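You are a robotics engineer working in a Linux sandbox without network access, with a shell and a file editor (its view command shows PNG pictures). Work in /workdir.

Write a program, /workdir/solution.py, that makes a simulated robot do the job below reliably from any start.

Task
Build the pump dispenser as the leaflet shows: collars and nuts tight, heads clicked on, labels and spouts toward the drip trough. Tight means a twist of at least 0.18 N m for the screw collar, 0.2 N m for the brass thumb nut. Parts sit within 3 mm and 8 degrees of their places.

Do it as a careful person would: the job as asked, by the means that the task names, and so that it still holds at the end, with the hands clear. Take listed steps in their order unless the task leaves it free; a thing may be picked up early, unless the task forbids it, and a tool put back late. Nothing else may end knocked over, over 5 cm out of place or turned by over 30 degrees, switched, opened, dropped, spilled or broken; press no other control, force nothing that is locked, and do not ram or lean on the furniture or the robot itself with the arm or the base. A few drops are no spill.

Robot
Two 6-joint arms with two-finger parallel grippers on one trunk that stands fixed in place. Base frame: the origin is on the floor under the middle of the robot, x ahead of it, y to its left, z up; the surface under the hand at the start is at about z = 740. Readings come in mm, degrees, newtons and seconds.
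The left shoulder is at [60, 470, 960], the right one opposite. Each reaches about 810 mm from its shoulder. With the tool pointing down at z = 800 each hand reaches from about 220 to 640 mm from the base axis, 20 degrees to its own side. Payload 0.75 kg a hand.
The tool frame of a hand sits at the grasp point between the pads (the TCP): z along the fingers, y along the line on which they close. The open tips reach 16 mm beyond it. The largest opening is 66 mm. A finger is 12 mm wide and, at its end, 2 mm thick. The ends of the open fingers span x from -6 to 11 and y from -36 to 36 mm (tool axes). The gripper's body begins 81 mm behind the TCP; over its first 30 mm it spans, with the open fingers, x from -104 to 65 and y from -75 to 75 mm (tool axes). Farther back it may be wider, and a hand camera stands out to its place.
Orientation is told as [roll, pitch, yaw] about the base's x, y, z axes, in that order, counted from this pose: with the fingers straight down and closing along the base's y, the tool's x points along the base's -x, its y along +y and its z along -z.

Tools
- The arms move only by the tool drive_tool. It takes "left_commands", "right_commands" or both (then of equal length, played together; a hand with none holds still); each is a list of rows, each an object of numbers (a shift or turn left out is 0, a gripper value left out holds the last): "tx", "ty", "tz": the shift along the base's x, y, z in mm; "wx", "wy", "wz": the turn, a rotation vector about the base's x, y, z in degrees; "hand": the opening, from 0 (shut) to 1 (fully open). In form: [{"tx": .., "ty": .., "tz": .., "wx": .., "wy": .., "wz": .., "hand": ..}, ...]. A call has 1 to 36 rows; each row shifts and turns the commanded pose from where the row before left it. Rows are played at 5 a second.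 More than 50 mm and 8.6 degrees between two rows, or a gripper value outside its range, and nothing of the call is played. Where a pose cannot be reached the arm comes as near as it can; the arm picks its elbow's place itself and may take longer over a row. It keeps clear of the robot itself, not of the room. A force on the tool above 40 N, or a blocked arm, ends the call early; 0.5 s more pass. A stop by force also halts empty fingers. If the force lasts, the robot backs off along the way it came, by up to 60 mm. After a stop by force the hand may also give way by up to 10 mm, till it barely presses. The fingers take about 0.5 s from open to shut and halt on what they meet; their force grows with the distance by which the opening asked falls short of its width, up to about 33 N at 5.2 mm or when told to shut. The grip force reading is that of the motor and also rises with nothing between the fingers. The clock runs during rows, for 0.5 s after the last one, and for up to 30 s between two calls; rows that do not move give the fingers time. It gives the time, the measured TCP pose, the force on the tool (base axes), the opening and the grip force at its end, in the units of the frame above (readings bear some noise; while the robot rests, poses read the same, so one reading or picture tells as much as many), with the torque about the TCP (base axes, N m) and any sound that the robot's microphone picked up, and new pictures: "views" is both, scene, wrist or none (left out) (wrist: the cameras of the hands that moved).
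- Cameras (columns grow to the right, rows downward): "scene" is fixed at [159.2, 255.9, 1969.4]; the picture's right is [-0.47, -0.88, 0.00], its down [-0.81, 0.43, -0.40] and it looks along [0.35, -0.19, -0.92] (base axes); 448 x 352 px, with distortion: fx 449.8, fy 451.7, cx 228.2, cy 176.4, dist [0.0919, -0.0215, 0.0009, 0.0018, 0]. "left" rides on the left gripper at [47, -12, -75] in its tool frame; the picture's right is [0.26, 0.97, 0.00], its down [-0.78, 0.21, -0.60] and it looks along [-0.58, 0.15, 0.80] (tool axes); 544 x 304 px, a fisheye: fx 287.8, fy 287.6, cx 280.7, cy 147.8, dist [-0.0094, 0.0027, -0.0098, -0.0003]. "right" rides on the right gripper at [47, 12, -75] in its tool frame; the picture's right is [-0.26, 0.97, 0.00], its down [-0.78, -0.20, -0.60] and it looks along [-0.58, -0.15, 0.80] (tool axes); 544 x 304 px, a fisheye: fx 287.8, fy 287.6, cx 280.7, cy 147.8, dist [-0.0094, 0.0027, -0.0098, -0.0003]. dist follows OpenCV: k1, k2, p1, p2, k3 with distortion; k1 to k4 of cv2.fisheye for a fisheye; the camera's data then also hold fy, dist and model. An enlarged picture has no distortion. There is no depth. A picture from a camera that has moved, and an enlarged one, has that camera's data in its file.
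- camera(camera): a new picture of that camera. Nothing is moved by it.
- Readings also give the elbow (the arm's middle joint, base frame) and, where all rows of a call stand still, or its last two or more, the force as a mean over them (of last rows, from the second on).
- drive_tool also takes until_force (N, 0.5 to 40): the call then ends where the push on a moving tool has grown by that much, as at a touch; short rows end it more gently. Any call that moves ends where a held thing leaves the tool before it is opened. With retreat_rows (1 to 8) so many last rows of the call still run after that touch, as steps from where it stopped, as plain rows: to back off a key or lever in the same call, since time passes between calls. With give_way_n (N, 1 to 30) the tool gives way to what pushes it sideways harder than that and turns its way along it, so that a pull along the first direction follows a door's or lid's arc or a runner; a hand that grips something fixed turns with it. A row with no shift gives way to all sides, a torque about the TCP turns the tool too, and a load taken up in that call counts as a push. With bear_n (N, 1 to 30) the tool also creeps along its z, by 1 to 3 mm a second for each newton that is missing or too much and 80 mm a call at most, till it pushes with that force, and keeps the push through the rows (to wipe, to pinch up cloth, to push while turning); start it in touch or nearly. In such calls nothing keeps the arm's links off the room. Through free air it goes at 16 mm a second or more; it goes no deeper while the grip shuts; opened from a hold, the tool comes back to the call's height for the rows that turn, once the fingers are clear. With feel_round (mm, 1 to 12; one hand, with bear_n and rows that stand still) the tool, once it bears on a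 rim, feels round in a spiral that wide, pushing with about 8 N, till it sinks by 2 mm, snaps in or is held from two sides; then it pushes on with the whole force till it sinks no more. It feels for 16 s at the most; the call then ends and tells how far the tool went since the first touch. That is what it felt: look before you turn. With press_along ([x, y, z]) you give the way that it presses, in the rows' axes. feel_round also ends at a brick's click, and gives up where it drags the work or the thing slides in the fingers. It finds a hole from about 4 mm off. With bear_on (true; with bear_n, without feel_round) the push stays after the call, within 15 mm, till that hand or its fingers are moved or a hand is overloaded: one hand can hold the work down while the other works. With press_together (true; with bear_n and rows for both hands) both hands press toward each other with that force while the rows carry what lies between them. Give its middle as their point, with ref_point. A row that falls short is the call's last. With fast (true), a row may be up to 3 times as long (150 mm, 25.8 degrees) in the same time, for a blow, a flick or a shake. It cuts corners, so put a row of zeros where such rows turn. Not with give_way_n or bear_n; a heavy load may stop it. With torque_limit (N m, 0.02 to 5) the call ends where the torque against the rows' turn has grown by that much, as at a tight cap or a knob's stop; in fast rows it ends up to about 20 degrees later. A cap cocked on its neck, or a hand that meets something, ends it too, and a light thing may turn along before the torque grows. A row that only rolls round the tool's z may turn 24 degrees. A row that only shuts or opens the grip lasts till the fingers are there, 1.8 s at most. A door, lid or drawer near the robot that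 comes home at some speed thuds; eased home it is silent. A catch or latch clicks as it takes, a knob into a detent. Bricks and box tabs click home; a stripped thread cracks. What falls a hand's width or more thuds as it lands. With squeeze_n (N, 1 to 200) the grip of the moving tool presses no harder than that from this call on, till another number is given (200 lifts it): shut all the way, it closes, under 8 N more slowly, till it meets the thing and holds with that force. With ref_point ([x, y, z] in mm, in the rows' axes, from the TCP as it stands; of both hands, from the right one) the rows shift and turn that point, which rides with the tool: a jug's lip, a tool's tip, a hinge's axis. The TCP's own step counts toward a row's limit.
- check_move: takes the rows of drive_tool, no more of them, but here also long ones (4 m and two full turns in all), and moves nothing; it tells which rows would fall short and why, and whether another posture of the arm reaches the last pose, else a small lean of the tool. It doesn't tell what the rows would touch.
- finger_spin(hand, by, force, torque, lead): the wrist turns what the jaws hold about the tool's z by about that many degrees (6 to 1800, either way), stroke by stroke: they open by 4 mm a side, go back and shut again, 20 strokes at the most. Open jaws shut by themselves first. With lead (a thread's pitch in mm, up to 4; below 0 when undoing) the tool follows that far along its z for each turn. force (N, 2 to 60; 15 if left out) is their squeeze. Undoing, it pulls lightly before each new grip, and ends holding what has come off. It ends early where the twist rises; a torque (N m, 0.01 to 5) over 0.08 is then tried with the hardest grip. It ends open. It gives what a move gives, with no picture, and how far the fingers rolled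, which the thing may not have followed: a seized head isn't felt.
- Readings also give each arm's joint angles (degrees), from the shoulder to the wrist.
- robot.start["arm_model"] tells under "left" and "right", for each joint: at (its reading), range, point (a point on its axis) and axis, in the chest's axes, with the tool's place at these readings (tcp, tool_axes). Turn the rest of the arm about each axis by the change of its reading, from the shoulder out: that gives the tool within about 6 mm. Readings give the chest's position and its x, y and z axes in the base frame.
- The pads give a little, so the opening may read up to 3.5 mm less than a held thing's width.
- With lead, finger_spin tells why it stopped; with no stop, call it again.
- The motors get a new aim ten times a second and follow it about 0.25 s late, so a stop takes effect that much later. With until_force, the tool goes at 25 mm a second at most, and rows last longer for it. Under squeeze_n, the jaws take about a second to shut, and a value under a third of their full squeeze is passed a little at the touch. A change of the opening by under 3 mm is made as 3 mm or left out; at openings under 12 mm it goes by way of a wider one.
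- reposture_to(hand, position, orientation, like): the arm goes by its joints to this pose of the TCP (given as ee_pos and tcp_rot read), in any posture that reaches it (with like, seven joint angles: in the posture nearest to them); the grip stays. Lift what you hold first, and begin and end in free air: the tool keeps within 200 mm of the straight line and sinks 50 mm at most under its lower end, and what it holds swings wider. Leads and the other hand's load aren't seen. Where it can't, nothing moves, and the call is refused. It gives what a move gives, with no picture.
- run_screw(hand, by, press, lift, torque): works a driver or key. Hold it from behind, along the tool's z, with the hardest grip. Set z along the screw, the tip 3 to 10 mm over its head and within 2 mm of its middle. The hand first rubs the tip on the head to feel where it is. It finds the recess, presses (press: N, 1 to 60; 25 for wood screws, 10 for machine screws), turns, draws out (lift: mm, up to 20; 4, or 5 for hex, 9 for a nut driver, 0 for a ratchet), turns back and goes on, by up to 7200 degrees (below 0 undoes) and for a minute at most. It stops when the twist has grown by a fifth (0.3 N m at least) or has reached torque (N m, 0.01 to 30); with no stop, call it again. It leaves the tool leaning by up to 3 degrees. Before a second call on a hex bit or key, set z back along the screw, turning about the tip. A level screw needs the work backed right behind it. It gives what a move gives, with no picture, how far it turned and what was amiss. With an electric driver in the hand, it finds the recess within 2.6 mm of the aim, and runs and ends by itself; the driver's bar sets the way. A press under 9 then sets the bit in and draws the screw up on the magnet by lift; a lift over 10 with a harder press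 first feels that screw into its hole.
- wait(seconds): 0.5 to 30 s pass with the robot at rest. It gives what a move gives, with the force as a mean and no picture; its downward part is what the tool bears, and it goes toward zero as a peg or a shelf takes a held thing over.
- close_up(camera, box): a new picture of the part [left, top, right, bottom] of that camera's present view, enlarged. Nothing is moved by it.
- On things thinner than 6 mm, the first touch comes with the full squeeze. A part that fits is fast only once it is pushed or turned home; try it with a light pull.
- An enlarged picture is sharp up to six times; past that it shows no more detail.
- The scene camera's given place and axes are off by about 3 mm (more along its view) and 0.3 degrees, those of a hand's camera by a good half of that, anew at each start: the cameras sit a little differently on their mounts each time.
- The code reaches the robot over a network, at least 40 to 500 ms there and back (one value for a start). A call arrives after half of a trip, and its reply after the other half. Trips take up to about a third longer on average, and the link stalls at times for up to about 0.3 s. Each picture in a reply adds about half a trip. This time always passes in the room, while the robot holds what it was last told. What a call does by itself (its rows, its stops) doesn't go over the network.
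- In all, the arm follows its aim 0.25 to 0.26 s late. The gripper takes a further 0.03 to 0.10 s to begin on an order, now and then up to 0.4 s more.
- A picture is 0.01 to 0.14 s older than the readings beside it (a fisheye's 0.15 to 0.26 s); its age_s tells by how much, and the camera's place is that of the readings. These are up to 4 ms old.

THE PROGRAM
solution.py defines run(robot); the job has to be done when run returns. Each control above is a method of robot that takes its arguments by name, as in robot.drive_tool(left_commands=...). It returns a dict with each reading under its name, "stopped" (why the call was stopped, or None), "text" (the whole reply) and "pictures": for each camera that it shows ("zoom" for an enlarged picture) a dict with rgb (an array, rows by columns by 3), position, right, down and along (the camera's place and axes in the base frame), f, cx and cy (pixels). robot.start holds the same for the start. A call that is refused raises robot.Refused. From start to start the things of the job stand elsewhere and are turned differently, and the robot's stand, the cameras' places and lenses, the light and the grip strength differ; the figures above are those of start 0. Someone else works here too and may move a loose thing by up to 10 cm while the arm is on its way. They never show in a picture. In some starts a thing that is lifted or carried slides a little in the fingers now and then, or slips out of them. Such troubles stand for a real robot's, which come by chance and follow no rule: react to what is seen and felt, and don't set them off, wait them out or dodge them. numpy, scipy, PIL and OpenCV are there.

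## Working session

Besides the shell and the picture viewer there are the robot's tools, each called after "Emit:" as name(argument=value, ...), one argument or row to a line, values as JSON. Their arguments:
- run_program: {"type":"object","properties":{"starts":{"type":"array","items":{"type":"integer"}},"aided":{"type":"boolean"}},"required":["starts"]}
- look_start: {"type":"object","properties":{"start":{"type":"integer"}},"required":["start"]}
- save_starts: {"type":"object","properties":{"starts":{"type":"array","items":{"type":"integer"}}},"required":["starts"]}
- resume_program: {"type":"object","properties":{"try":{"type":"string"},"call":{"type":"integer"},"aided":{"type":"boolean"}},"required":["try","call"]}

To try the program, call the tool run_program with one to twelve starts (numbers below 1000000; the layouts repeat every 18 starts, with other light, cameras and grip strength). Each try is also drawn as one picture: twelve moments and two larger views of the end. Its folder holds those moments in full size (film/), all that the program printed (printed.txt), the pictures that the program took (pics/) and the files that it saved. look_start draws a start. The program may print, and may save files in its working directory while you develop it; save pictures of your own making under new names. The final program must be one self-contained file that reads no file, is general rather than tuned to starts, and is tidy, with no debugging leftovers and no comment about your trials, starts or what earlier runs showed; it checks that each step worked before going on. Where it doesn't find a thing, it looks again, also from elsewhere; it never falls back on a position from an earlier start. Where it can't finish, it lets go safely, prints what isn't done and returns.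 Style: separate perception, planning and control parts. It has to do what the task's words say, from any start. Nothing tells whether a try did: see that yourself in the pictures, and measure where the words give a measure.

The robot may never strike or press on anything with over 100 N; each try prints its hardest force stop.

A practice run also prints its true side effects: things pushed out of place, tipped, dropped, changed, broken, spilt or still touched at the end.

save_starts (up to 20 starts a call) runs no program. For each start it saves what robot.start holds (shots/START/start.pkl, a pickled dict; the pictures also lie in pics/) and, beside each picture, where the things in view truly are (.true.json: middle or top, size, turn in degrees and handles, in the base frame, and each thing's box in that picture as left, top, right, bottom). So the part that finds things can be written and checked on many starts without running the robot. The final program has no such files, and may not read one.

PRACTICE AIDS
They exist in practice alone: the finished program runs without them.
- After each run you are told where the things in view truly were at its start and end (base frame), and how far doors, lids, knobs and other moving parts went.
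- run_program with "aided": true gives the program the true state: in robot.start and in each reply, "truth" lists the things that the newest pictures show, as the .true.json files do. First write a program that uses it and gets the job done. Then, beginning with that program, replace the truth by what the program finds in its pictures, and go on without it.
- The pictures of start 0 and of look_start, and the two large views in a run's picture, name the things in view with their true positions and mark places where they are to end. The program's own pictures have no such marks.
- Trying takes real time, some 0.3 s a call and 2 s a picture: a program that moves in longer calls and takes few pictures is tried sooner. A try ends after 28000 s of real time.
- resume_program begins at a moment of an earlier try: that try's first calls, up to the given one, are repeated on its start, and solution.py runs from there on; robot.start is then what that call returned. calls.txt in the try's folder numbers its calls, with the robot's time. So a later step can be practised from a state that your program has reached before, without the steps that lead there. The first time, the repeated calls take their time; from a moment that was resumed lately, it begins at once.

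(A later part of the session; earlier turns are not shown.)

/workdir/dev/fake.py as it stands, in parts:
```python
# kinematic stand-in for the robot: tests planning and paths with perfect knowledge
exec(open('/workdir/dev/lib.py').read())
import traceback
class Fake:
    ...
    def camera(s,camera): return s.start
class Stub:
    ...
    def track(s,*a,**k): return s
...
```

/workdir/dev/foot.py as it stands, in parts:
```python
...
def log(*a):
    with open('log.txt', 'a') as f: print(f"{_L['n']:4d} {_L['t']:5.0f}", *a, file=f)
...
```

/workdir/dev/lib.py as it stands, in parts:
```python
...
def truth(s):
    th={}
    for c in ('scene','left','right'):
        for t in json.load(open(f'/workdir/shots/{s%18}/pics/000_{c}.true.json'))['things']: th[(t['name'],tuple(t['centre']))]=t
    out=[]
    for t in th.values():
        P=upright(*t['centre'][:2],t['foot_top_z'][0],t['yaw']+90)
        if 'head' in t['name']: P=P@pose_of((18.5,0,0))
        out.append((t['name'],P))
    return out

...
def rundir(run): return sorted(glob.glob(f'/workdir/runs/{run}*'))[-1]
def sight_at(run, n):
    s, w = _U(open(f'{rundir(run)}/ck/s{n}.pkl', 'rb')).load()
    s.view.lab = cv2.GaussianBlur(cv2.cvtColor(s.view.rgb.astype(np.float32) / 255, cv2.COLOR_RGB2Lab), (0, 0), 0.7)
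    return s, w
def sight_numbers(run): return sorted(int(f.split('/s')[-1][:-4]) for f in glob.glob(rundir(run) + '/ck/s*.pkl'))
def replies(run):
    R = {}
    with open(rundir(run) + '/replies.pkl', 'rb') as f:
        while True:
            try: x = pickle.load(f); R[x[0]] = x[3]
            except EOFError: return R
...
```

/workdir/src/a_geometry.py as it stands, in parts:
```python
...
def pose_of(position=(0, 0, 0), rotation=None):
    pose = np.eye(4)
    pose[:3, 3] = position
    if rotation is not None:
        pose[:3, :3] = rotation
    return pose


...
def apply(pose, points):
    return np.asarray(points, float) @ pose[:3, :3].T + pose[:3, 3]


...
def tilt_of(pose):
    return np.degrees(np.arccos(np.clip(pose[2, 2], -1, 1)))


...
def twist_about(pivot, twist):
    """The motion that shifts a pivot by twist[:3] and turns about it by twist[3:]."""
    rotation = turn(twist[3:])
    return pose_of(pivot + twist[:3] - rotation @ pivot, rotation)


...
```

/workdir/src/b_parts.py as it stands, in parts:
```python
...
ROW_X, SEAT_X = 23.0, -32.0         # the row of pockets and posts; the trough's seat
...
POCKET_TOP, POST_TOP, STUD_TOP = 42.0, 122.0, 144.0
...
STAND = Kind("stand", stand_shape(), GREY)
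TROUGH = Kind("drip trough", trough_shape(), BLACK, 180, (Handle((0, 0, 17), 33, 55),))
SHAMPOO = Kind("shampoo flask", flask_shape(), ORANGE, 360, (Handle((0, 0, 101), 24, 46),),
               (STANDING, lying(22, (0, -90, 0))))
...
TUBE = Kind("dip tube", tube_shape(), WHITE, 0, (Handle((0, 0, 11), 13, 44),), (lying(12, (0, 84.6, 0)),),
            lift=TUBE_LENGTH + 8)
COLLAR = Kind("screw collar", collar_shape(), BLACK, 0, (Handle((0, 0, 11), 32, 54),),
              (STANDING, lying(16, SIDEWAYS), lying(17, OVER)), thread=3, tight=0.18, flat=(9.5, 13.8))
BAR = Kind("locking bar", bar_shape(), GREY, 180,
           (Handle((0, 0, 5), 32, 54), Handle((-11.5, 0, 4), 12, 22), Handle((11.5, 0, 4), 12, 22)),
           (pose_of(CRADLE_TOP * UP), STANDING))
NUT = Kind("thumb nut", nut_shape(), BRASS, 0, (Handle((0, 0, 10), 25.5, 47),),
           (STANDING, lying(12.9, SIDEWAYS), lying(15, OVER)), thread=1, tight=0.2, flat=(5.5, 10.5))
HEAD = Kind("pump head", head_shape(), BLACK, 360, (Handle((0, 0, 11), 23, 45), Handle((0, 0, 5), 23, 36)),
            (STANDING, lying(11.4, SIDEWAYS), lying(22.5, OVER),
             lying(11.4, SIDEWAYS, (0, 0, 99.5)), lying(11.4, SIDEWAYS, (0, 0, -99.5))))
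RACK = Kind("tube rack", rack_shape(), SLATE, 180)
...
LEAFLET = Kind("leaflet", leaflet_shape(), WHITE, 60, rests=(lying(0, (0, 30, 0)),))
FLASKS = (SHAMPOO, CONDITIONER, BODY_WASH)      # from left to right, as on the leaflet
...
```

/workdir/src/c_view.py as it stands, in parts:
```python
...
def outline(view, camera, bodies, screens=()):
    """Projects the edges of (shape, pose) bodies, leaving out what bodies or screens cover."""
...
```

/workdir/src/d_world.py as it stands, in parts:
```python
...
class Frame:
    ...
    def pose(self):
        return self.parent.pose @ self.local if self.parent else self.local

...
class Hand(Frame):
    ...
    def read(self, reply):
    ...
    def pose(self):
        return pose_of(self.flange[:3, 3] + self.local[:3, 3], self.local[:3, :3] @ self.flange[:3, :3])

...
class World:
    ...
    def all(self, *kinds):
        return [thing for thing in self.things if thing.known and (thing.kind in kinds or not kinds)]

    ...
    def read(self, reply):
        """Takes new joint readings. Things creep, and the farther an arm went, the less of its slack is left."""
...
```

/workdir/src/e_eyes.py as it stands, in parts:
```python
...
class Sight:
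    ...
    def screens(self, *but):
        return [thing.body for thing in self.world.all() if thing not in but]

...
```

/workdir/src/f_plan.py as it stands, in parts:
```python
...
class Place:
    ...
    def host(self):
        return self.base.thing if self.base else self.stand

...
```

View /workdir/view/a.png

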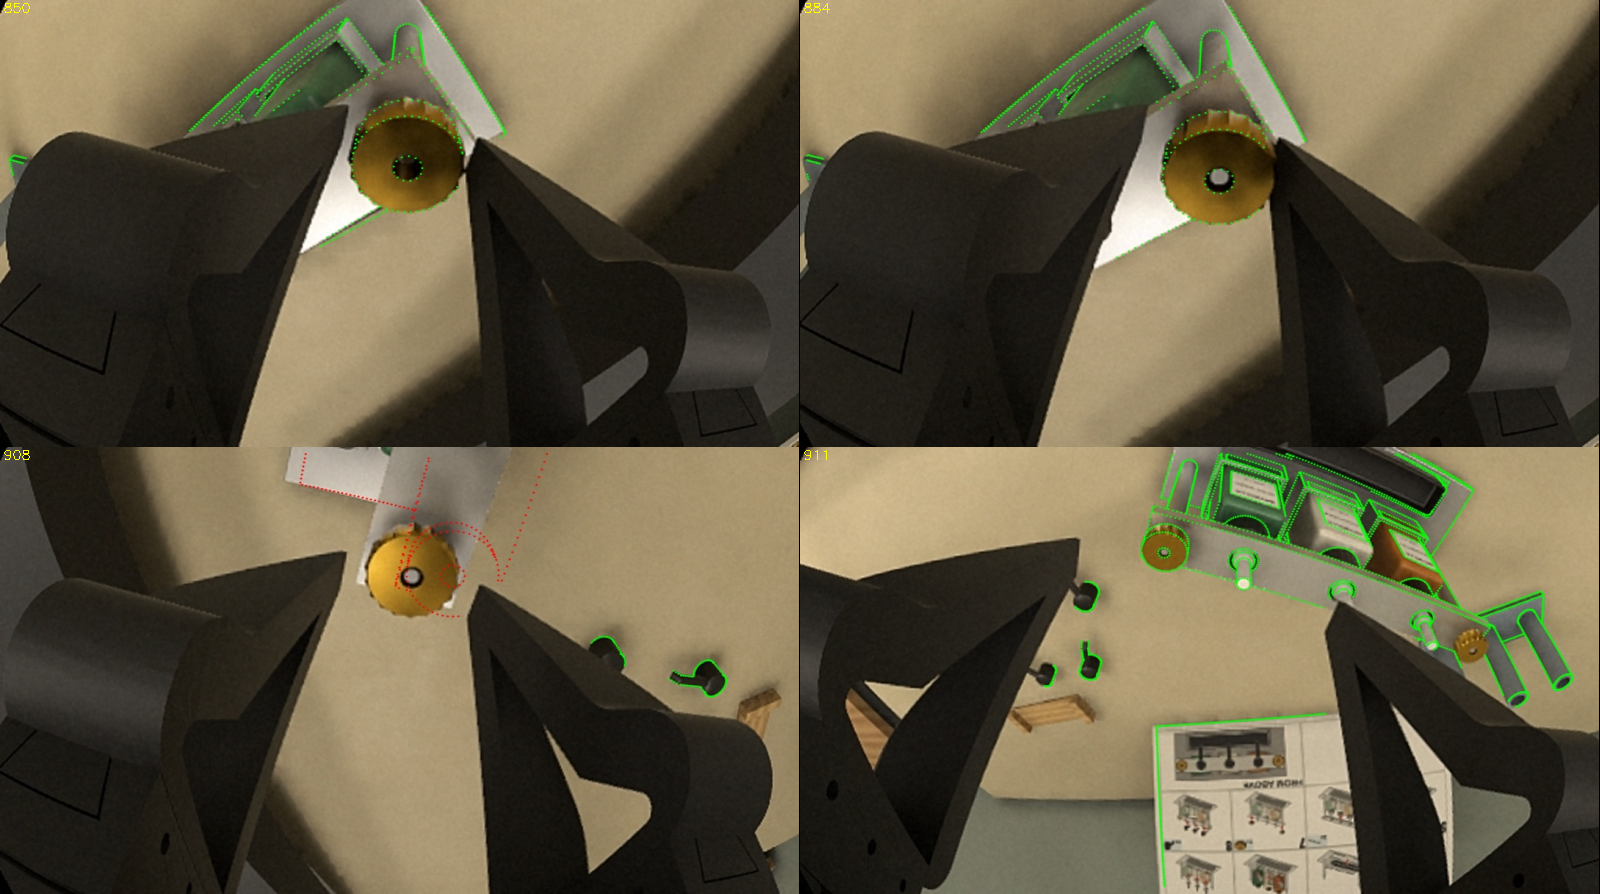

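```bash
cd /workdir && dev/lg 022_start46 654 699 120 | grep -v 'miss'; dev/lg 022_start69 474 510 120
```

```text
 654  1173   move l 25 err [ 0.5 -0.7 -0.6 -0.3 -0.  -0.2]  
 654  1173 INSERT bar ck
 655  1176   move l 220 err [-2.  -0.3  0.5 -0.1  0.2 -0.2]  
 656  1176   look 0.8s  bar 0.95 d0.2/0.3 stand 0.45 d1.5/0.2 | tro88 lea96
 657  1180   move l 12 touch err [-0.5  0.9  0.7  0.   0.1  0.2] [0.5, 0.1, 1.4] tw 0.08
 658  1180   look 0.7s  bar 0.96 d0.1/0.1 stand 0.69 d0.8/0.2 | tro80 lea97 hea75
 659  1182   move l 2 err [-0.5  0.4  1.2  0.2  0.1  0.3]  
 660  1182   look 0.8s  bar 0.96 d0.0/0.0 stand 0.63 d0.5/0.1 | tro75 con64 lea96 hea77
 661  1185   move l 1 err [-0.1 -0.   1.2  0.1  0.2 -0.6]  
 662  1185   look 0.7s  bar 0.95 d0.0/0.0 stand 0.56 d0.5/0.1 | tro70 con59 lea96
 663  1188   move l 10 touch err [ 0.1 -1.1  3.5 -0.1  0.  -0.4] [1.0, -1.9, 4.6] tw -0.05
 664  1190   move l 1 touch err [ 1.1 -2.1  3.4 -0.4 -0.3 -0.5] [3.1, -2.7, 9.8] tw -0.07
 665  1190   look 1.0s  bar 0.96 d0.9/4.0 stand 0.63 d0.6/0.1 | tro86 con26 lea96 tub0 hea76
 666  1193   move l 1 err [ 0.7 -1.9  3.2 -0.3 -0.6 -0.3]  
 667  1193   look 0.9s  bar 0.96 d0.6/3.7 stand 0.59 d1.0/0.0 | tro71 con32 lea95 tub0 hea73
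 668  1196   move l 1 err [ 0.8 -1.2  2.7  0.  -0.2  0.2]  
 669  1196   look 0.9s  bar 0.97 d0.6/3.5 stand 0.55 d0.6/0.1 | tro85 con47 lea96 tub0
 670  1200   move l 3 touch err [ 3.1 -2.3 14.2 -1.1 -1.   0.2] [0.3, -0.8, 15.8] tw 0.05
 671  1201   move l 3 touch err [ 0.8 -1.4  1.9 -0.5 -0.1  0. ] [-6.2, 4.6, 0.8] tw -0.04
 672  1201   look 0.8s  bar 0.96 d0.5/3.9 stand 0.54 d0.7/0.1 | tro81 bod39 con46 lea94 tub0
 673  1204   move l 2 err [ 0.4 -1.4  2.7  0.  -0.2 -0.1]  
 674  1204   look 1.0s  bar 0.96 d0.4/3.2 stand 0.64 d1.7/0.2 | tro79 bod59 con59 lea93
 675  1207   move l 2 err [ 1.2 -1.8  3.2 -0.6 -0.4 -0.2]  
 676  1207   look 0.9s  bar 0.97 d0.6/3.7 stand 0.67 d1.1/0.2 | tro80 bod39 con72 lea92 tub0 hea75
 677  1211   move l 2 touch err [ 2.3 -4.5 15.3 -1.5 -1.1  0.1] [-0.6, -0.4, 19.0] tw 0.13
 678  1212   move l 2 touch err [ 1.  -2.2  3.1 -0.6 -0.   0.1] [-6.3, 3.4, 2.8] tw 0.01
 679  1212   look 0.7s  bar 0.95 d0.4/3.9 stand 0.71 d0.6/0.1 | tro81 bod42 con75 lea90 tub0 hea88
 680  1216   move l 0 err [ 0.5 -3.3  3.6 -0.2 -0.3 -0.1]  
 681  1216   look 0.8s  bar 0.96 d0.4/3.4 stand 0.64 d0.2/0.1 | tro81 bod31 lea90 hea92
 682  1218   move l 2 err [ 1.2 -3.1  3.8 -0.5 -0.3 -0. ]  
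 683  1218   look 0.7s  bar 0.95 d0.6/3.7 stand 0.63 d0.5/0.2 | tro77 bod41 lea91 hea87 hea91 hea73
 684  1222   move l 2 touch err [ 2.7 -4.2 16.1 -1.6 -0.9  0.2] [-0.9, 0.3, 19.2] tw 0.18
 685  1224   move l 3 touch err [ 0.6 -2.8  4.  -1.   0.1  0.5] [-5.0, 0.4, 5.8] tw 0.05
 686  1224   look 0.5s  bar 0.94 d0.5/4.3 stand 0.71 d0.2/0.1 | tro80 bod39 lea86 hea90 hea91 hea89
 687  1226   move l 1 err [ 1.2 -3.   4.4 -0.5 -0.3 -0. ]  
 688  1226   look 0.5s  bar 0.92 d0.4/3.8 stand 0.82 d1.2/0.2 | bod72 lea82 hea84 hea91 hea86
 689  1229   move l 3 err [ 1.6 -2.5  4.8 -0.3 -0.5  0.2]  
 690  1229   look 0.6s  bar 0.88 d0.5/3.7 stand -1.00 d0.5/0.1 | bod81 lea76 hea83 hea88 hea70
 691  1232   move l 2 touch err [ 3.6 -4.4 15.6 -1.8 -0.8  0.4] [-1.0, -0.9, 18.5] tw 0.15
 692  1234   move l 7 touch err [ 1.5  2.   1.1 -0.1 -0.2 -0. ] [3.9, -2.7, -0.9] tw -0.06
 693  1234   look 0.4s  bar 0.88 d0.1/2.1 stand -1.00 d0.7/0.2 | bod64 lea63 tub58 hea82 hea84
 694  1236   move l 6 err [ 0.2  2.7 -3.4  0.2  0.3 -0.1]  
 695  1236   look 0.7s  bar 0.89 d0.1/0.3 stand -1.00 d0.4/0.4 | tub56 tub68 tub29 hea81 hea84
 696  1239   move l 2 err [ 0.7  2.1 -5.2  0.4  0.2 -0. ]  
 697  1239   look 0.5s  bar 0.90 d0.0/0.1 stand -1.00 d0.5/0.1 | tub69 tub72 tub45 hea84 hea83
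 698  1242   move l 8 touch err [ 1.   1.9 -1.4  0.3 -0.1  0. ] [1.7, -0.5, 3.1] tw -0.09
 699  1244   move l 11 touch err [ 0.9  0.6  4.1 -0.4 -0.4  0.3] [-0.8, 2.2, 9.6] tw 0.16
 699  1244 FINISH bar ck [0.2 0.1 1.7]
 474   842   look 0.9s  colla 0.66 d1.2/0.7 stand 0.73 d0.8/0.4 | rac63 tro53 sha90 bod82 con70 tub63 tub61 tub64 col77 
 474   842   miss [ 0.2 -0.6 -0.4  0.7  1.   0. ] 
 474   842   miss [ 0.2 -0.6 -0.4  0.7  1.   0. ] 
 474   842 DONE colla [ 0.2 -0.6 -0.4  0.7  1.   0. ]
 474   842 STEP 12 ck
 474   842   miss [ 307.7 -384.1 -104.8    0.3    0.6   34.1] 
 474   842 PICK right bar [ 714. -234.  758.] cost 5.7 tilt 30
 475   848   move l 415 err [ 1.3 -0.   2.5  0.1 -0.8 -0.2]  
 476   849   move l 4 err [ 1.7  0.6 -1.8 -0.  -0.  -0.1]  
 477   853   move r 439 err [-0.5  0.4  2.9  0.3 -0.1 -0.2]  
 478   854   move r 22 err [ 0.2  0.5  1.3  0.1 -0.3  0.2]  
 479   854   look 0.4s  bar 0.94 d5.2/0.5 | nut64 hea70
 480   857   move r 21 err [-1.1 -1.  -1.8  0.2  0.1 -0.1]  
 481   857   look 0.1s  bar 0.92 d0.6/0.1 | nut74 hea73
 482   859   move r 2 err [ 0.1 -0.4 -0.2  0.1  0.1 -0.1]  
 483   859   look 0.1s  bar 0.93 d0.3/0.1 | nut68 hea73
 484   861   move r 14 err [-0.3 -0.2 -0.3 -0.1  0.4 -0. ]  
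 485   861   look 0.0s  bar 0.92 d0.4/0.0 | 
 486   862   opening 0 6.1 26.2
 487   863   opening 22 22.3 0.2
 488   865   move r 32 err [-0.3  1.  -4.2 -0.2  0.3 -0. ]  
 488   865 SETBACK the fingers missed the locking bar
 488   865   miss [ 308.3 -383.2 -104.7    0.4    0.7   34.2] 
 488   865 PICK right bar [ 715. -233.  758.] cost 6.2 tilt 30
 489   869   move r 7 err [-0.6 -1.1 -0.4 -0.4  0.4  0.1]  
 490   869   look 0.2s  bar 0.96 d0.6/1.1 | 
 491   871   move r 21 err [ 0.8  0.6  1.6 -0.  -0.2  0.1]  
 492   871   look 0.1s  bar 0.95 d0.5/0.2 | 
 493   873   move r 14 err [ 0.5  1.3  1.5  0.  -0.4 -0.5]  
 494   873   look 0.1s  bar 0.96 d0.3/0.1 | 
 495   874   opening 0 6.1 26.5
 496   876   opening 22 22.3 0.0
 497   878   move r 34 err [-0.8  0.6 -1.7  0.2  0.   0. ]  
 497   878 SETBACK the fingers missed the locking bar
 497   878   miss [ 308.9 -383.  -104.7    0.3    0.7   33.1] 
 497   878 PICK right bar [ 715. -233.  758.] cost 6.3 tilt 36
 498   882   move r 9 err [ 0.   0.4  2.1  0.5 -0.1 -0. ]  
 499   882   look 0.4s  bar 0.94 d3.1/0.4 | hea61
 500   884   move r 24 err [ 0.2 -0.9 -1.1 -0.1 -0.1 -0. ]  
 501   884   look 0.1s  bar 0.93 d0.6/0.1 | hea65
 502   887   move r 14 err [ 0.4 -0.5  0.3 -0.3  0.  -0.2]  
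 503   887   look 0.1s  bar 0.93 d0.2/0.1 | 
 504   888   opening 0 9.4 26.3
 505   890   move r 19 err [-0.6 -0.7 -5.6 -0.4  0.1  0.3]  
 506   896   move r 468 err [ 1.1 -1.5 -0.8 -0.2 -0.1  0. ]  
 507   896   look 0.1s  bar 0.92 d2.0/0.5 | 
 508   898   move r 19 touch err [-0.4 -0.4  0.3 -0.3  0.1 -0.1] [-0.2, -0.1, 2.1] tw -0.02
 509   899   opening 19 19.1 0.0
 510   901   move r 26 err [-0.4  1.4  0.4  0.2 -0.2  0.2]  
```

```bash
cd /workdir && dev/ov 022_start69 2 700 481 485 503 507
```

```text
(no output)
```

View /workdir/view/a.png

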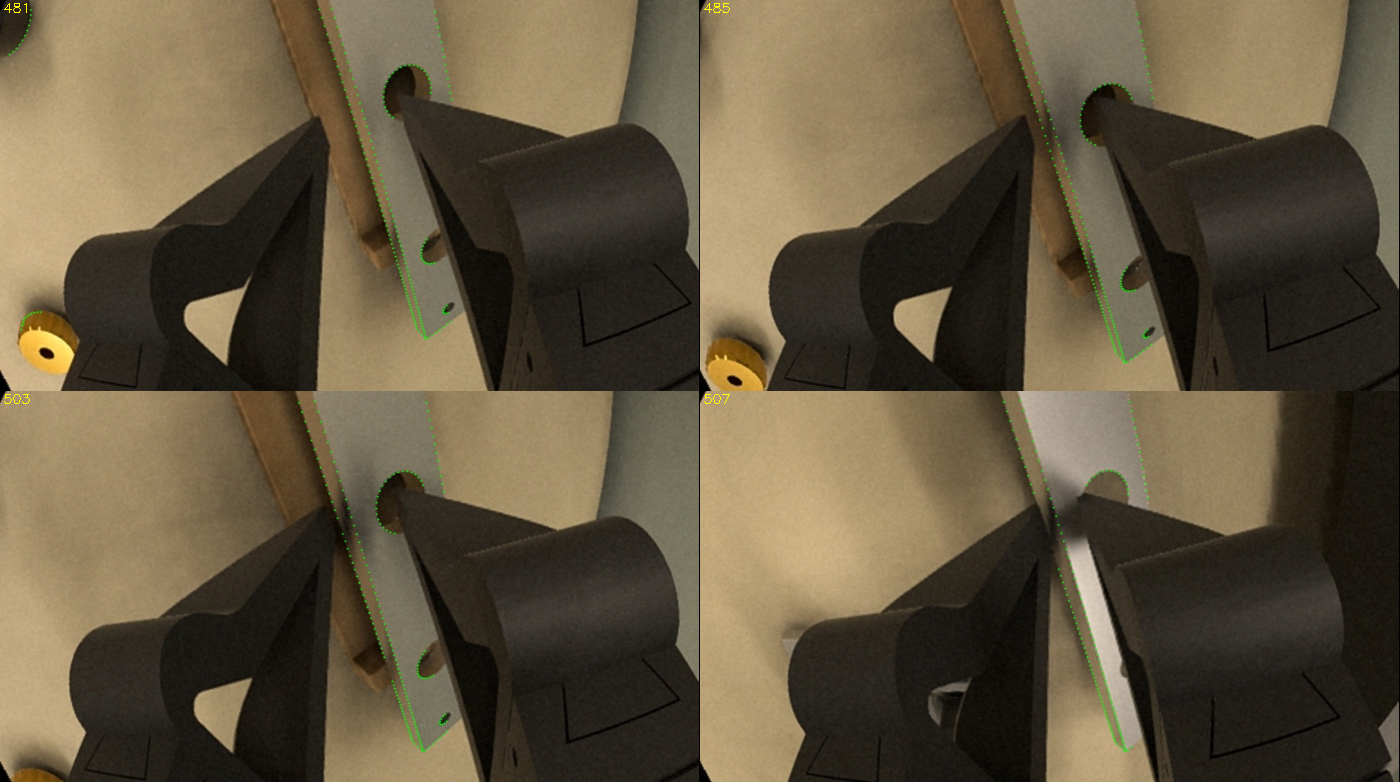

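```bash
cd /workdir && cat > dev/t20.py <<'E'
exec(open('/workdir/dev/lib.py').read())
run=sys.argv[1]; lo,hi=int(sys.argv[2]),int(sys.argv[3])
L=[l for l in open(rundir(run)+'/log.txt')]
ns=sight_numbers(run); last=''
for l in L:
    if ' miss ' in l and 'touch' in last and lo<=int(l.split()[0])<=hi:
        n=int(l.split()[0]); m=np.array(l.split('[')[1].split(']')[0].split(),float)
        k=max(x for x in ns if x<n); s,w=sight_at(run,k); s.track(*w); th,st,host=w
        off=(0,0,28.5) if th.kind is HEAD else (ROW_X,0,POST_TOP)
        d=th.position-apply(host.pose,off); H=th.parent
        print(n,'before',d.round(1),'tool',(H.pose[:3,:3].T@(d*(1,1,0)))[:2].round(1),'after',m[:3],'tilt',round(tilt_of(th.pose),1),round(tilt_of(host.pose),1),'inhand',th.local[:3,3].round(1),'IN' if m[2]<9.7 else '')
    last=l
E
python dev/t20.py 022_start46 970 1160; python - <<'E'
exec(open('/workdir/dev/lib.py').read())
R=replies('016'); r=[x for x in R.values() if x.get('truth')][-1]
for t in r['truth']:
    if 'head' in t['name'] or 'tube' in t['name']: print(t['name'],t['centre'],t['foot_top_z'],t['tilt'],t.get('size'))
E
```

```text
981 before [ 1.2 -1.5 15.3] tool [-1.9 -0.4] after [ 3.6 -2.5 10.8] tilt 1.4 0.2 inhand [-0.   0.  21.7] 
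984 before [-0.2  0.1 13.7] tool [ 0.2 -0.1] after [ 1.3 -0.9  7.9] tilt 0.9 0.2 inhand [-0.   0.  21.7] IN
1005 before [ 0.5 -0.6 14.9] tool [0.5 0.6] after [ 3.4 -1.7 11.8] tilt 1.4 0.2 inhand [-0.3  0.  21.9] 
1010 before [-0.2 -0.7 14.3] tool [-0.3  0.7] after [ 2.1 -1.4  8.5] tilt 1.2 0.3 inhand [-0.4  0.  22. ] IN
1017 before [ 0.9 -0.9 17. ] tool [0.8 1. ] after [ 3.3 -2.1 11.6] tilt 1.1 0.2 inhand [-0.4  0.  22. ] 
1020 before [-0.   0.8 13.4] tool [-0.  -0.8] after [ 1.4 -0.6  8.9] tilt 0.9 0.2 inhand [-0.5  0.  22. ] IN
1027 before [-0.5 -0.8 16.3] tool [-0.6  0.8] after [ 0.8 -0.9  8.1] tilt 1.1 0.2 inhand [-0.5  0.  22.1] IN
1030 before [ 0.6 -0.4 11.6] tool [0.5 0.5] after [ 3.3 -2.1 10.6] tilt 0.8 0.2 inhand [-0.5  0.  22.2] 
1037 before [ 0.5  0.7 14.7] tool [ 0.5 -0.7] after [ 2.6 -0.1 11.3] tilt 0.7 0.3 inhand [-0.9  0.  22.2] 
1040 before [-0.6 -1.9 14.7] tool [-0.7  1.9] after [ 2.1 -3.  11.6] tilt 1.2 0.3 inhand [-1.   0.  22.2] 
1043 before [ 0.6  0.2 14.1] tool [ 0.7 -0.2] after [ 2.4 -0.8 10.5] tilt 1.2 0.3 inhand [-1.   0.  22.2] 
1046 before [-1.6  1.4 16.7] tool [-1.5 -1.4] after [-0.2 -1.  11.5] tilt 1.1 0.3 inhand [-1.1  0.  22.1] 
1049 before [ 0.5 -2.2 15.8] tool [0.4 2.2] after [ 3.4 -3.7 11.6] tilt 1.2 0.3 inhand [-1.1 -0.  22.1] 
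1052 before [ 0.5  1.9 15. ] tool [ 0.6 -1.9] after [ 3.7  0.6 11.7] tilt 1.0 0.3 inhand [-1.1 -0.  22.1] 
1059 before [-2.3 -0.9 15.9] tool [-2.4  0.8] after [ 0.6 -3.  11.9] tilt 0.8 0.3 inhand [-1.1 -0.  22. ] 
1066 before [ 0.2 -0.  11.9] tool [0.2 0. ] after [ 1.1 -0.6  8. ] tilt 0.9 0.3 inhand [-1.1 -0.  21.9] IN
1088 before [-0.  -0.9 13.7] tool [-0.1 -0.9] after [ 1.7 -1.3  7.4] tilt 1.0 0.2 inhand [ 0.2 -0.  23. ] IN
1111 before [-0.6 -0.2 14.9] tool [ 0.6 -0.2] after [ 3.5 -3.6 12. ] tilt 1.1 0.6 inhand [ 0.3 -0.1 22.9] 
1118 before [ 0.1 -0.6 14. ] tool [-0.1 -0.6] after [ 2.9 -2.3 11.1] tilt 1.4 0.6 inhand [ 0.3 -0.1 22.8] 
1125 before [ 0.8 -0.7 14.3] tool [-0.7 -0.8] after [ 3.1 -2.  11.3] tilt 1.6 0.6 inhand [ 0.4 -0.1 22.8] 
1128 before [ 0.6  0.  13.5] tool [-0.6 -0. ] after [ 2.7 -1.7 11. ] tilt 1.2 0.6 inhand [ 0.4 -0.1 22.8] 
1133 before [-1.3 -0.5 12.9] tool [ 1.3 -0.4] after [ 1.2 -2.4 12. ] tilt 1.2 0.6 inhand [ 0.3 -0.1 22.8] 
1136 before [ 0.9 -1.3 14.9] tool [-0.8 -1.3] after [ 4.2 -2.6 12.1] tilt 1.4 0.6 inhand [ 0.4 -0.1 22.8] 
1139 before [-0.1  1.5 13.4] tool [0.  1.5] after [ 2.3 -0.5 11.8] tilt 1.3 0.6 inhand [ 0.4 -0.1 22.7] 
1146 before [-0.4 -1.8 14.8] tool [ 0.6 -1.8] after [ 2.7 -3.5 11.9] tilt 1.6 0.6 inhand [ 0.4 -0.1 22.7] 
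1149 before [ 1.3  0.3 14.4] tool [-1.4  0.2] after [ 2.7 -1.4  7. ] tilt 1.4 0.6 inhand [ 0.4 -0.1 22.7] IN
dip tube [430.0, 279.0, 829.0] [762.0, 896.0] 0 [24.0, 24.0, 134.0]
dip tube [442.0, 214.0, 829.0] [762.0, 896.0] 1 [24.0, 24.0, 134.0]
dip tube [452.0, 149.0, 829.0] [762.0, 896.0] 0 [24.0, 24.0, 134.0]
pump head [254.0, -69.0, 751.0] [740.0, 763.0] 0 [23.0, 60.0, 23.0]
pump head [412.0, 276.0, 897.0] [885.0, 909.0] 1 [23.0, 60.0, 23.0]
pump head [425.0, 208.0, 908.0] [896.0, 920.0] 1 [23.0, 60.0, 23.0]
```

```bash
cd /workdir && cat > dev/t21.py <<'E'
exec(open('/workdir/dev/lib.py').read())
import collections
S=collections.defaultdict(list)
for run in ('022_start46','022_start69'):
  for k in sight_numbers(run):
    s,w=sight_at(run,k)
    if s.camera is s.world.scene: continue
    h=s.camera.parent.held; ctx=(h.kind.name[-6:] if h else 'free'+(w[0].kind.name[-5:] if w else ''))
    if not any(t.kind is STAND for t in w): continue
    for t in s.world.all(STAND,TROUGH,*FLASKS):
        if t is h: continue
        seen=outline(s.view,s.camera.pose,[t.body],s.screens(t))
        if len(seen)>=10:
            sv=np.linalg.svd(seen.pixels-seen.pixels.mean(0))[1]/np.sqrt(len(seen))
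            S[(t.kind.name[-5:],ctx)].append((len(seen),sv[1]))
for k in sorted(S):
    a=np.array(S[k]); print(k,len(a),'n',np.percentile(a[:,0],(0,10,50,100)).round(),'thin',np.percentile(a[:,1],(0,10,50,100)).round())
print({k.name:len(k.shape.points) for k in (STAND,TROUGH,SHAMPOO,TUBE,BAR,COLLAR,NUT,HEAD,RACK,LEAFLET)})
E
python dev/t21.py
```

```text
('flask', ' flask') 14 n [ 10.  19. 187. 241.] thin [ 2.  3. 18. 20.]
('flask', 'collar') 60 n [ 11.  32.  94. 163.] thin [ 0.  2. 13. 22.]
('flask', 'free head') 8 n [ 37.  53.  64. 126.] thin [1. 1. 3. 7.]
('flask', 'free tube') 18 n [ 29.  82. 188. 285.] thin [ 1. 12. 21. 23.]
('flask', 'freeb nut') 34 n [ 19.  24.  32. 140.] thin [ 3.  3.  4. 11.]
('flask', 'freeflask') 11 n [ 11.  24. 270. 311.] thin [ 2.  4. 28. 30.]
('flask', 'freeg bar') 7 n [ 33.  39.  80. 130.] thin [ 0.  0.  1. 12.]
('flask', 'freeollar') 61 n [ 11.  21.  79. 157.] thin [ 0.  2. 18. 28.]
('flask', 'mb nut') 17 n [12. 20. 25. 63.] thin [ 1.  2.  3. 10.]
('flask', 'ng bar') 80 n [12. 19. 28. 69.] thin [0. 0. 0. 1.]
('flask', 'p head') 125 n [ 26.  54.  82. 124.] thin [1. 1. 2. 6.]
('flask', 'p tube') 75 n [ 18.  54. 175. 291.] thin [ 0.  7. 14. 25.]
('rough', ' flask') 21 n [ 25.  30.  62. 104.] thin [ 4.  5. 11. 19.]
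('rough', 'collar') 22 n [ 51.  55.  78. 105.] thin [12. 13. 14. 20.]
('rough', 'free head') 2 n [ 56.  63.  90. 125.] thin [11. 11. 13. 16.]
('rough', 'free tube') 2 n [26. 31. 52. 79.] thin [ 3.  4. 10. 18.]
('rough', 'freeb nut') 9 n [ 21.  23.  24. 130.] thin [ 0.  0.  1. 10.]
('rough', 'freeflask') 6 n [30. 32. 59. 75.] thin [ 5.  5. 11. 19.]
('rough', 'freeg bar') 3 n [35. 35. 35. 49.] thin [ 2.  2.  3. 19.]
('rough', 'freeollar') 24 n [ 37.  43.  70. 128.] thin [11. 13. 17. 23.]
('rough', 'freerough') 2 n [129. 129. 131. 133.] thin [33. 33. 33. 33.]
('rough', 'freestand') 2 n [131. 138. 166. 201.] thin [12. 12. 12. 13.]
('rough', 'mb nut') 2 n [13. 19. 44. 76.] thin [2. 2. 2. 2.]
('rough', 'ng bar') 79 n [39. 47. 49. 83.] thin [ 3. 17. 18. 19.]
('rough', 'p head') 47 n [ 34.  39.  46. 124.] thin [ 1.  1.  3. 17.]
('rough', 'p tube') 11 n [ 10.  15.  89. 155.] thin [ 0.  1. 14. 19.]
('stand', ' flask') 21 n [189. 206. 302. 645.] thin [30. 32. 37. 43.]
('stand', 'collar') 22 n [216. 255. 391. 540.] thin [15. 16. 20. 31.]
('stand', 'free head') 3 n [106. 149. 322. 476.] thin [ 8. 10. 17. 18.]
('stand', 'free tube') 6 n [256. 278. 464. 521.] thin [22. 23. 27. 43.]
('stand', 'freeb nut') 18 n [ 35. 102. 133. 966.] thin [ 4.  9. 13. 22.]
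('stand', 'freeflask') 6 n [232. 259. 350. 678.] thin [37. 38. 43. 46.]
('stand', 'freeg bar') 3 n [ 31.  53. 139. 692.] thin [ 4.  7. 17. 24.]
('stand', 'freeollar') 24 n [155. 188. 328. 740.] thin [17. 17. 27. 47.]
('stand', 'freerough') 2 n [558. 559. 564. 570.] thin [51. 51. 51. 51.]
('stand', 'freestand') 10 n [ 356.  388.  836. 1418.] thin [27. 27. 31. 47.]
('stand', 'mb nut') 7 n [113. 114. 479. 492.] thin [ 9. 10. 22. 22.]
('stand', 'ng bar') 80 n [ 25.  49.  72. 110.] thin [ 2. 10. 19. 22.]
('stand', 'p head') 52 n [ 63. 213. 304. 488.] thin [ 8. 15. 19. 25.]
('stand', 'p tube') 27 n [276. 297. 392. 604.] thin [12. 13. 21. 37.]
('stand', 'trough') 7 n [331. 337. 441. 453.] thin [46. 46. 51. 53.]
{'stand': 2198, 'drip trough': 928, 'shampoo flask': 688, 'dip tube': 284, 'locking bar': 597, 'screw collar': 142, 'thumb nut': 187, 'pump head': 140, 'tube rack': 930, 'leaflet': 576}
```

```bash
cd /workdir && cat > dev/t22.py <<'E'
exec(open('/workdir/dev/lib.py').read())
s,w=sight_at('022_start46',485); W=s.world; st=w[1]; bar=w[0]; H=bar.parent
ims=[]
for flip in (0,180):
 for dx,dy,dz in ((0,0,0),(-40,0,0),(-70,0,0),(-70,30,0),(40,0,0),(70,0,0),(-60,-30,0),(-60,-60,0),(-60,-60,40)):
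    M=pose_of(st.pose[:3,:3]@(dx,dy if not flip else -dy,dz))@twist_about(bar.position,np.r_[0,0,0,0,0,flip]); cam=M@s.camera.pose; o=[]
    im=np.where(s.view.hidden[...,None],60,200).astype(np.uint8).repeat(3,2)
    for t in W.all(STAND,TROUGH,*FLASKS,TUBE,COLLAR,BAR):
        scr=[x.body if x is not bar else (BAR.shape,M@bar.pose) for x in W.all() if x is not t]
        seen=outline(s.view,cam,[t.body if t is not bar else (BAR.shape,M@bar.pose)],scr); o.append(f'{t.kind.name[-4:]}{len(seen)}')
        for p in seen.pixels: cv2.circle(im,tuple(p.astype(int)),1,(0,0,255) if t is st else (255,0,0),-1)
    print(flip,dx,dy,dz,*o); ims.append(im)
cv2.imwrite('view/a.png',cv2.resize(np.vstack([np.hstack(ims[i:i+3]) for i in range(0,9,3)]),None,fx=.75,fy=.75,interpolation=cv2.INTER_AREA))
E
python dev/t22.py
```

```text
0 0 0 0 tand57 lask0 lask0  bar204 lask27 ough52 llar0 llar0 llar0 tube0 tube0 tube0
0 -40 0 0 tand112 lask8 lask0  bar204 lask32 ough23 llar0 llar4 llar33 tube0 tube42 tube42
0 -70 0 0 tand110 lask25 lask18  bar204 lask73 ough0 llar34 llar0 llar75 tube34 tube72 tube0
0 -70 30 0 tand113 lask46 lask36  bar204 lask38 ough0 llar83 llar24 llar26 tube71 tube0 tube0
0 40 0 0 tand8 lask0 lask0  bar204 lask10 ough31 llar0 llar0 llar71 tube0 tube67 tube0
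0 70 0 0 tand157 lask0 lask17  bar204 lask51 ough32 llar0 llar0 llar82 tube0 tube72 tube0
0 -60 -30 0 tand43 lask0 lask29  bar204 lask22 ough0 llar0 llar0 llar82 tube0 tube72 tube0
0 -60 -60 0 tand63 lask0 lask48  bar204 lask16 ough0 llar0 llar52 llar34 tube0 tube34 tube36
0 -60 -60 40 tand44 lask0 lask46  bar204 lask12 ough0 llar0 llar55 llar27 tube0 tube0 tube71
180 0 0 0 tand96 lask0 lask0  bar204 lask19 ough35 llar0 llar0 llar0 tube0 tube0 tube0
180 -40 0 0 tand1 lask3 lask0  bar204 lask7 ough0 llar0 llar0 llar82 tube0 tube71 tube0
180 -70 0 0 tand158 lask20 lask0  bar204 lask84 ough23 llar0 llar0 llar60 tube0 tube71 tube0
180 -70 30 0 tand186 lask0 lask0  bar204 lask79 ough23 llar0 llar0 llar50 tube0 tube14 tube0
180 40 0 0 tand80 lask0 lask6  bar204 lask35 ough55 llar5 llar0 llar34 tube38 tube63 tube0
180 70 0 0 tand99 lask15 lask48  bar204 lask65 ough41 llar0 llar30 llar83 tube0 tube72 tube8
180 -60 -30 0 tand203 lask63 lask0  bar204 lask47 ough0 llar38 llar0 llar16 tube0 tube0 tube0
180 -60 -60 0 tand127 lask109 lask0  bar204 lask0 ough0 llar81 llar0 llar0 tube71 tube0 tube0
180 -60 -60 40 tand160 lask92 lask0  bar204 lask0 ough0 llar66 llar0 llar0 tube71 tube0 tube0
```

View /workdir/view/a.png

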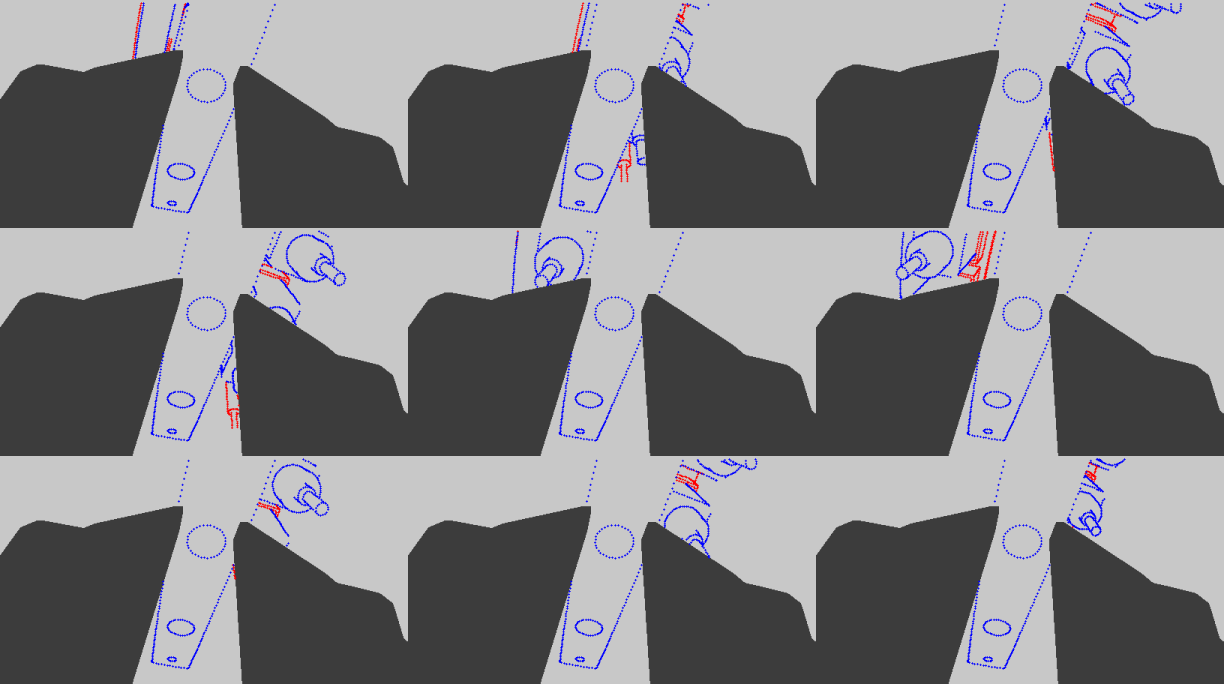

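```bash
cd /workdir && sed -i 's/^for flip in (0,180):/for flip in (0,):/; s/for dx,dy,dz in .*/for dx,dy,dz,flip in ((0,0,0,90),(0,0,0,-90),(0,0,20,90),(0,0,0,60),(0,0,0,-60),(0,0,0,-20),(-25,0,0,90),(-25,0,0,-90),(25,0,0,-90)):/; s/dy if not flip else -dy/dy/' dev/t22.py && python dev/t22.py
```

```text
90 0 0 0 tand373 lask93 lask51  bar204 lask18 ough19 llar81 llar71 llar0 tube71 tube0 tube71
-90 0 0 0 tand401 lask51 lask53  bar204 lask15 ough25 llar79 llar82 llar0 tube71 tube0 tube71
90 0 0 20 tand350 lask88 lask51  bar204 lask14 ough15 llar82 llar57 llar0 tube71 tube0 tube71
60 0 0 0 tand353 lask16 lask107  bar204 lask58 ough25 llar70 llar37 llar0 tube71 tube0 tube0
-60 0 0 0 tand258 lask43 lask66  bar204 lask36 ough54 llar18 llar12 llar0 tube0 tube0 tube0
-20 0 0 0 tand80 lask0 lask0  bar204 lask39 ough49 llar0 llar21 llar0 tube0 tube0 tube16
90 -25 0 0 tand570 lask90 lask126  bar204 lask31 ough38 llar36 llar53 llar0 tube0 tube0 tube24
-90 -25 0 0 tand252 lask45 lask57  bar204 lask7 ough86 llar31 llar80 llar0 tube21 tube0 tube71
-90 25 0 0 tand484 lask60 lask45  bar204 lask6 ough0 llar50 llar38 llar0 tube20 tube0 tube0
```

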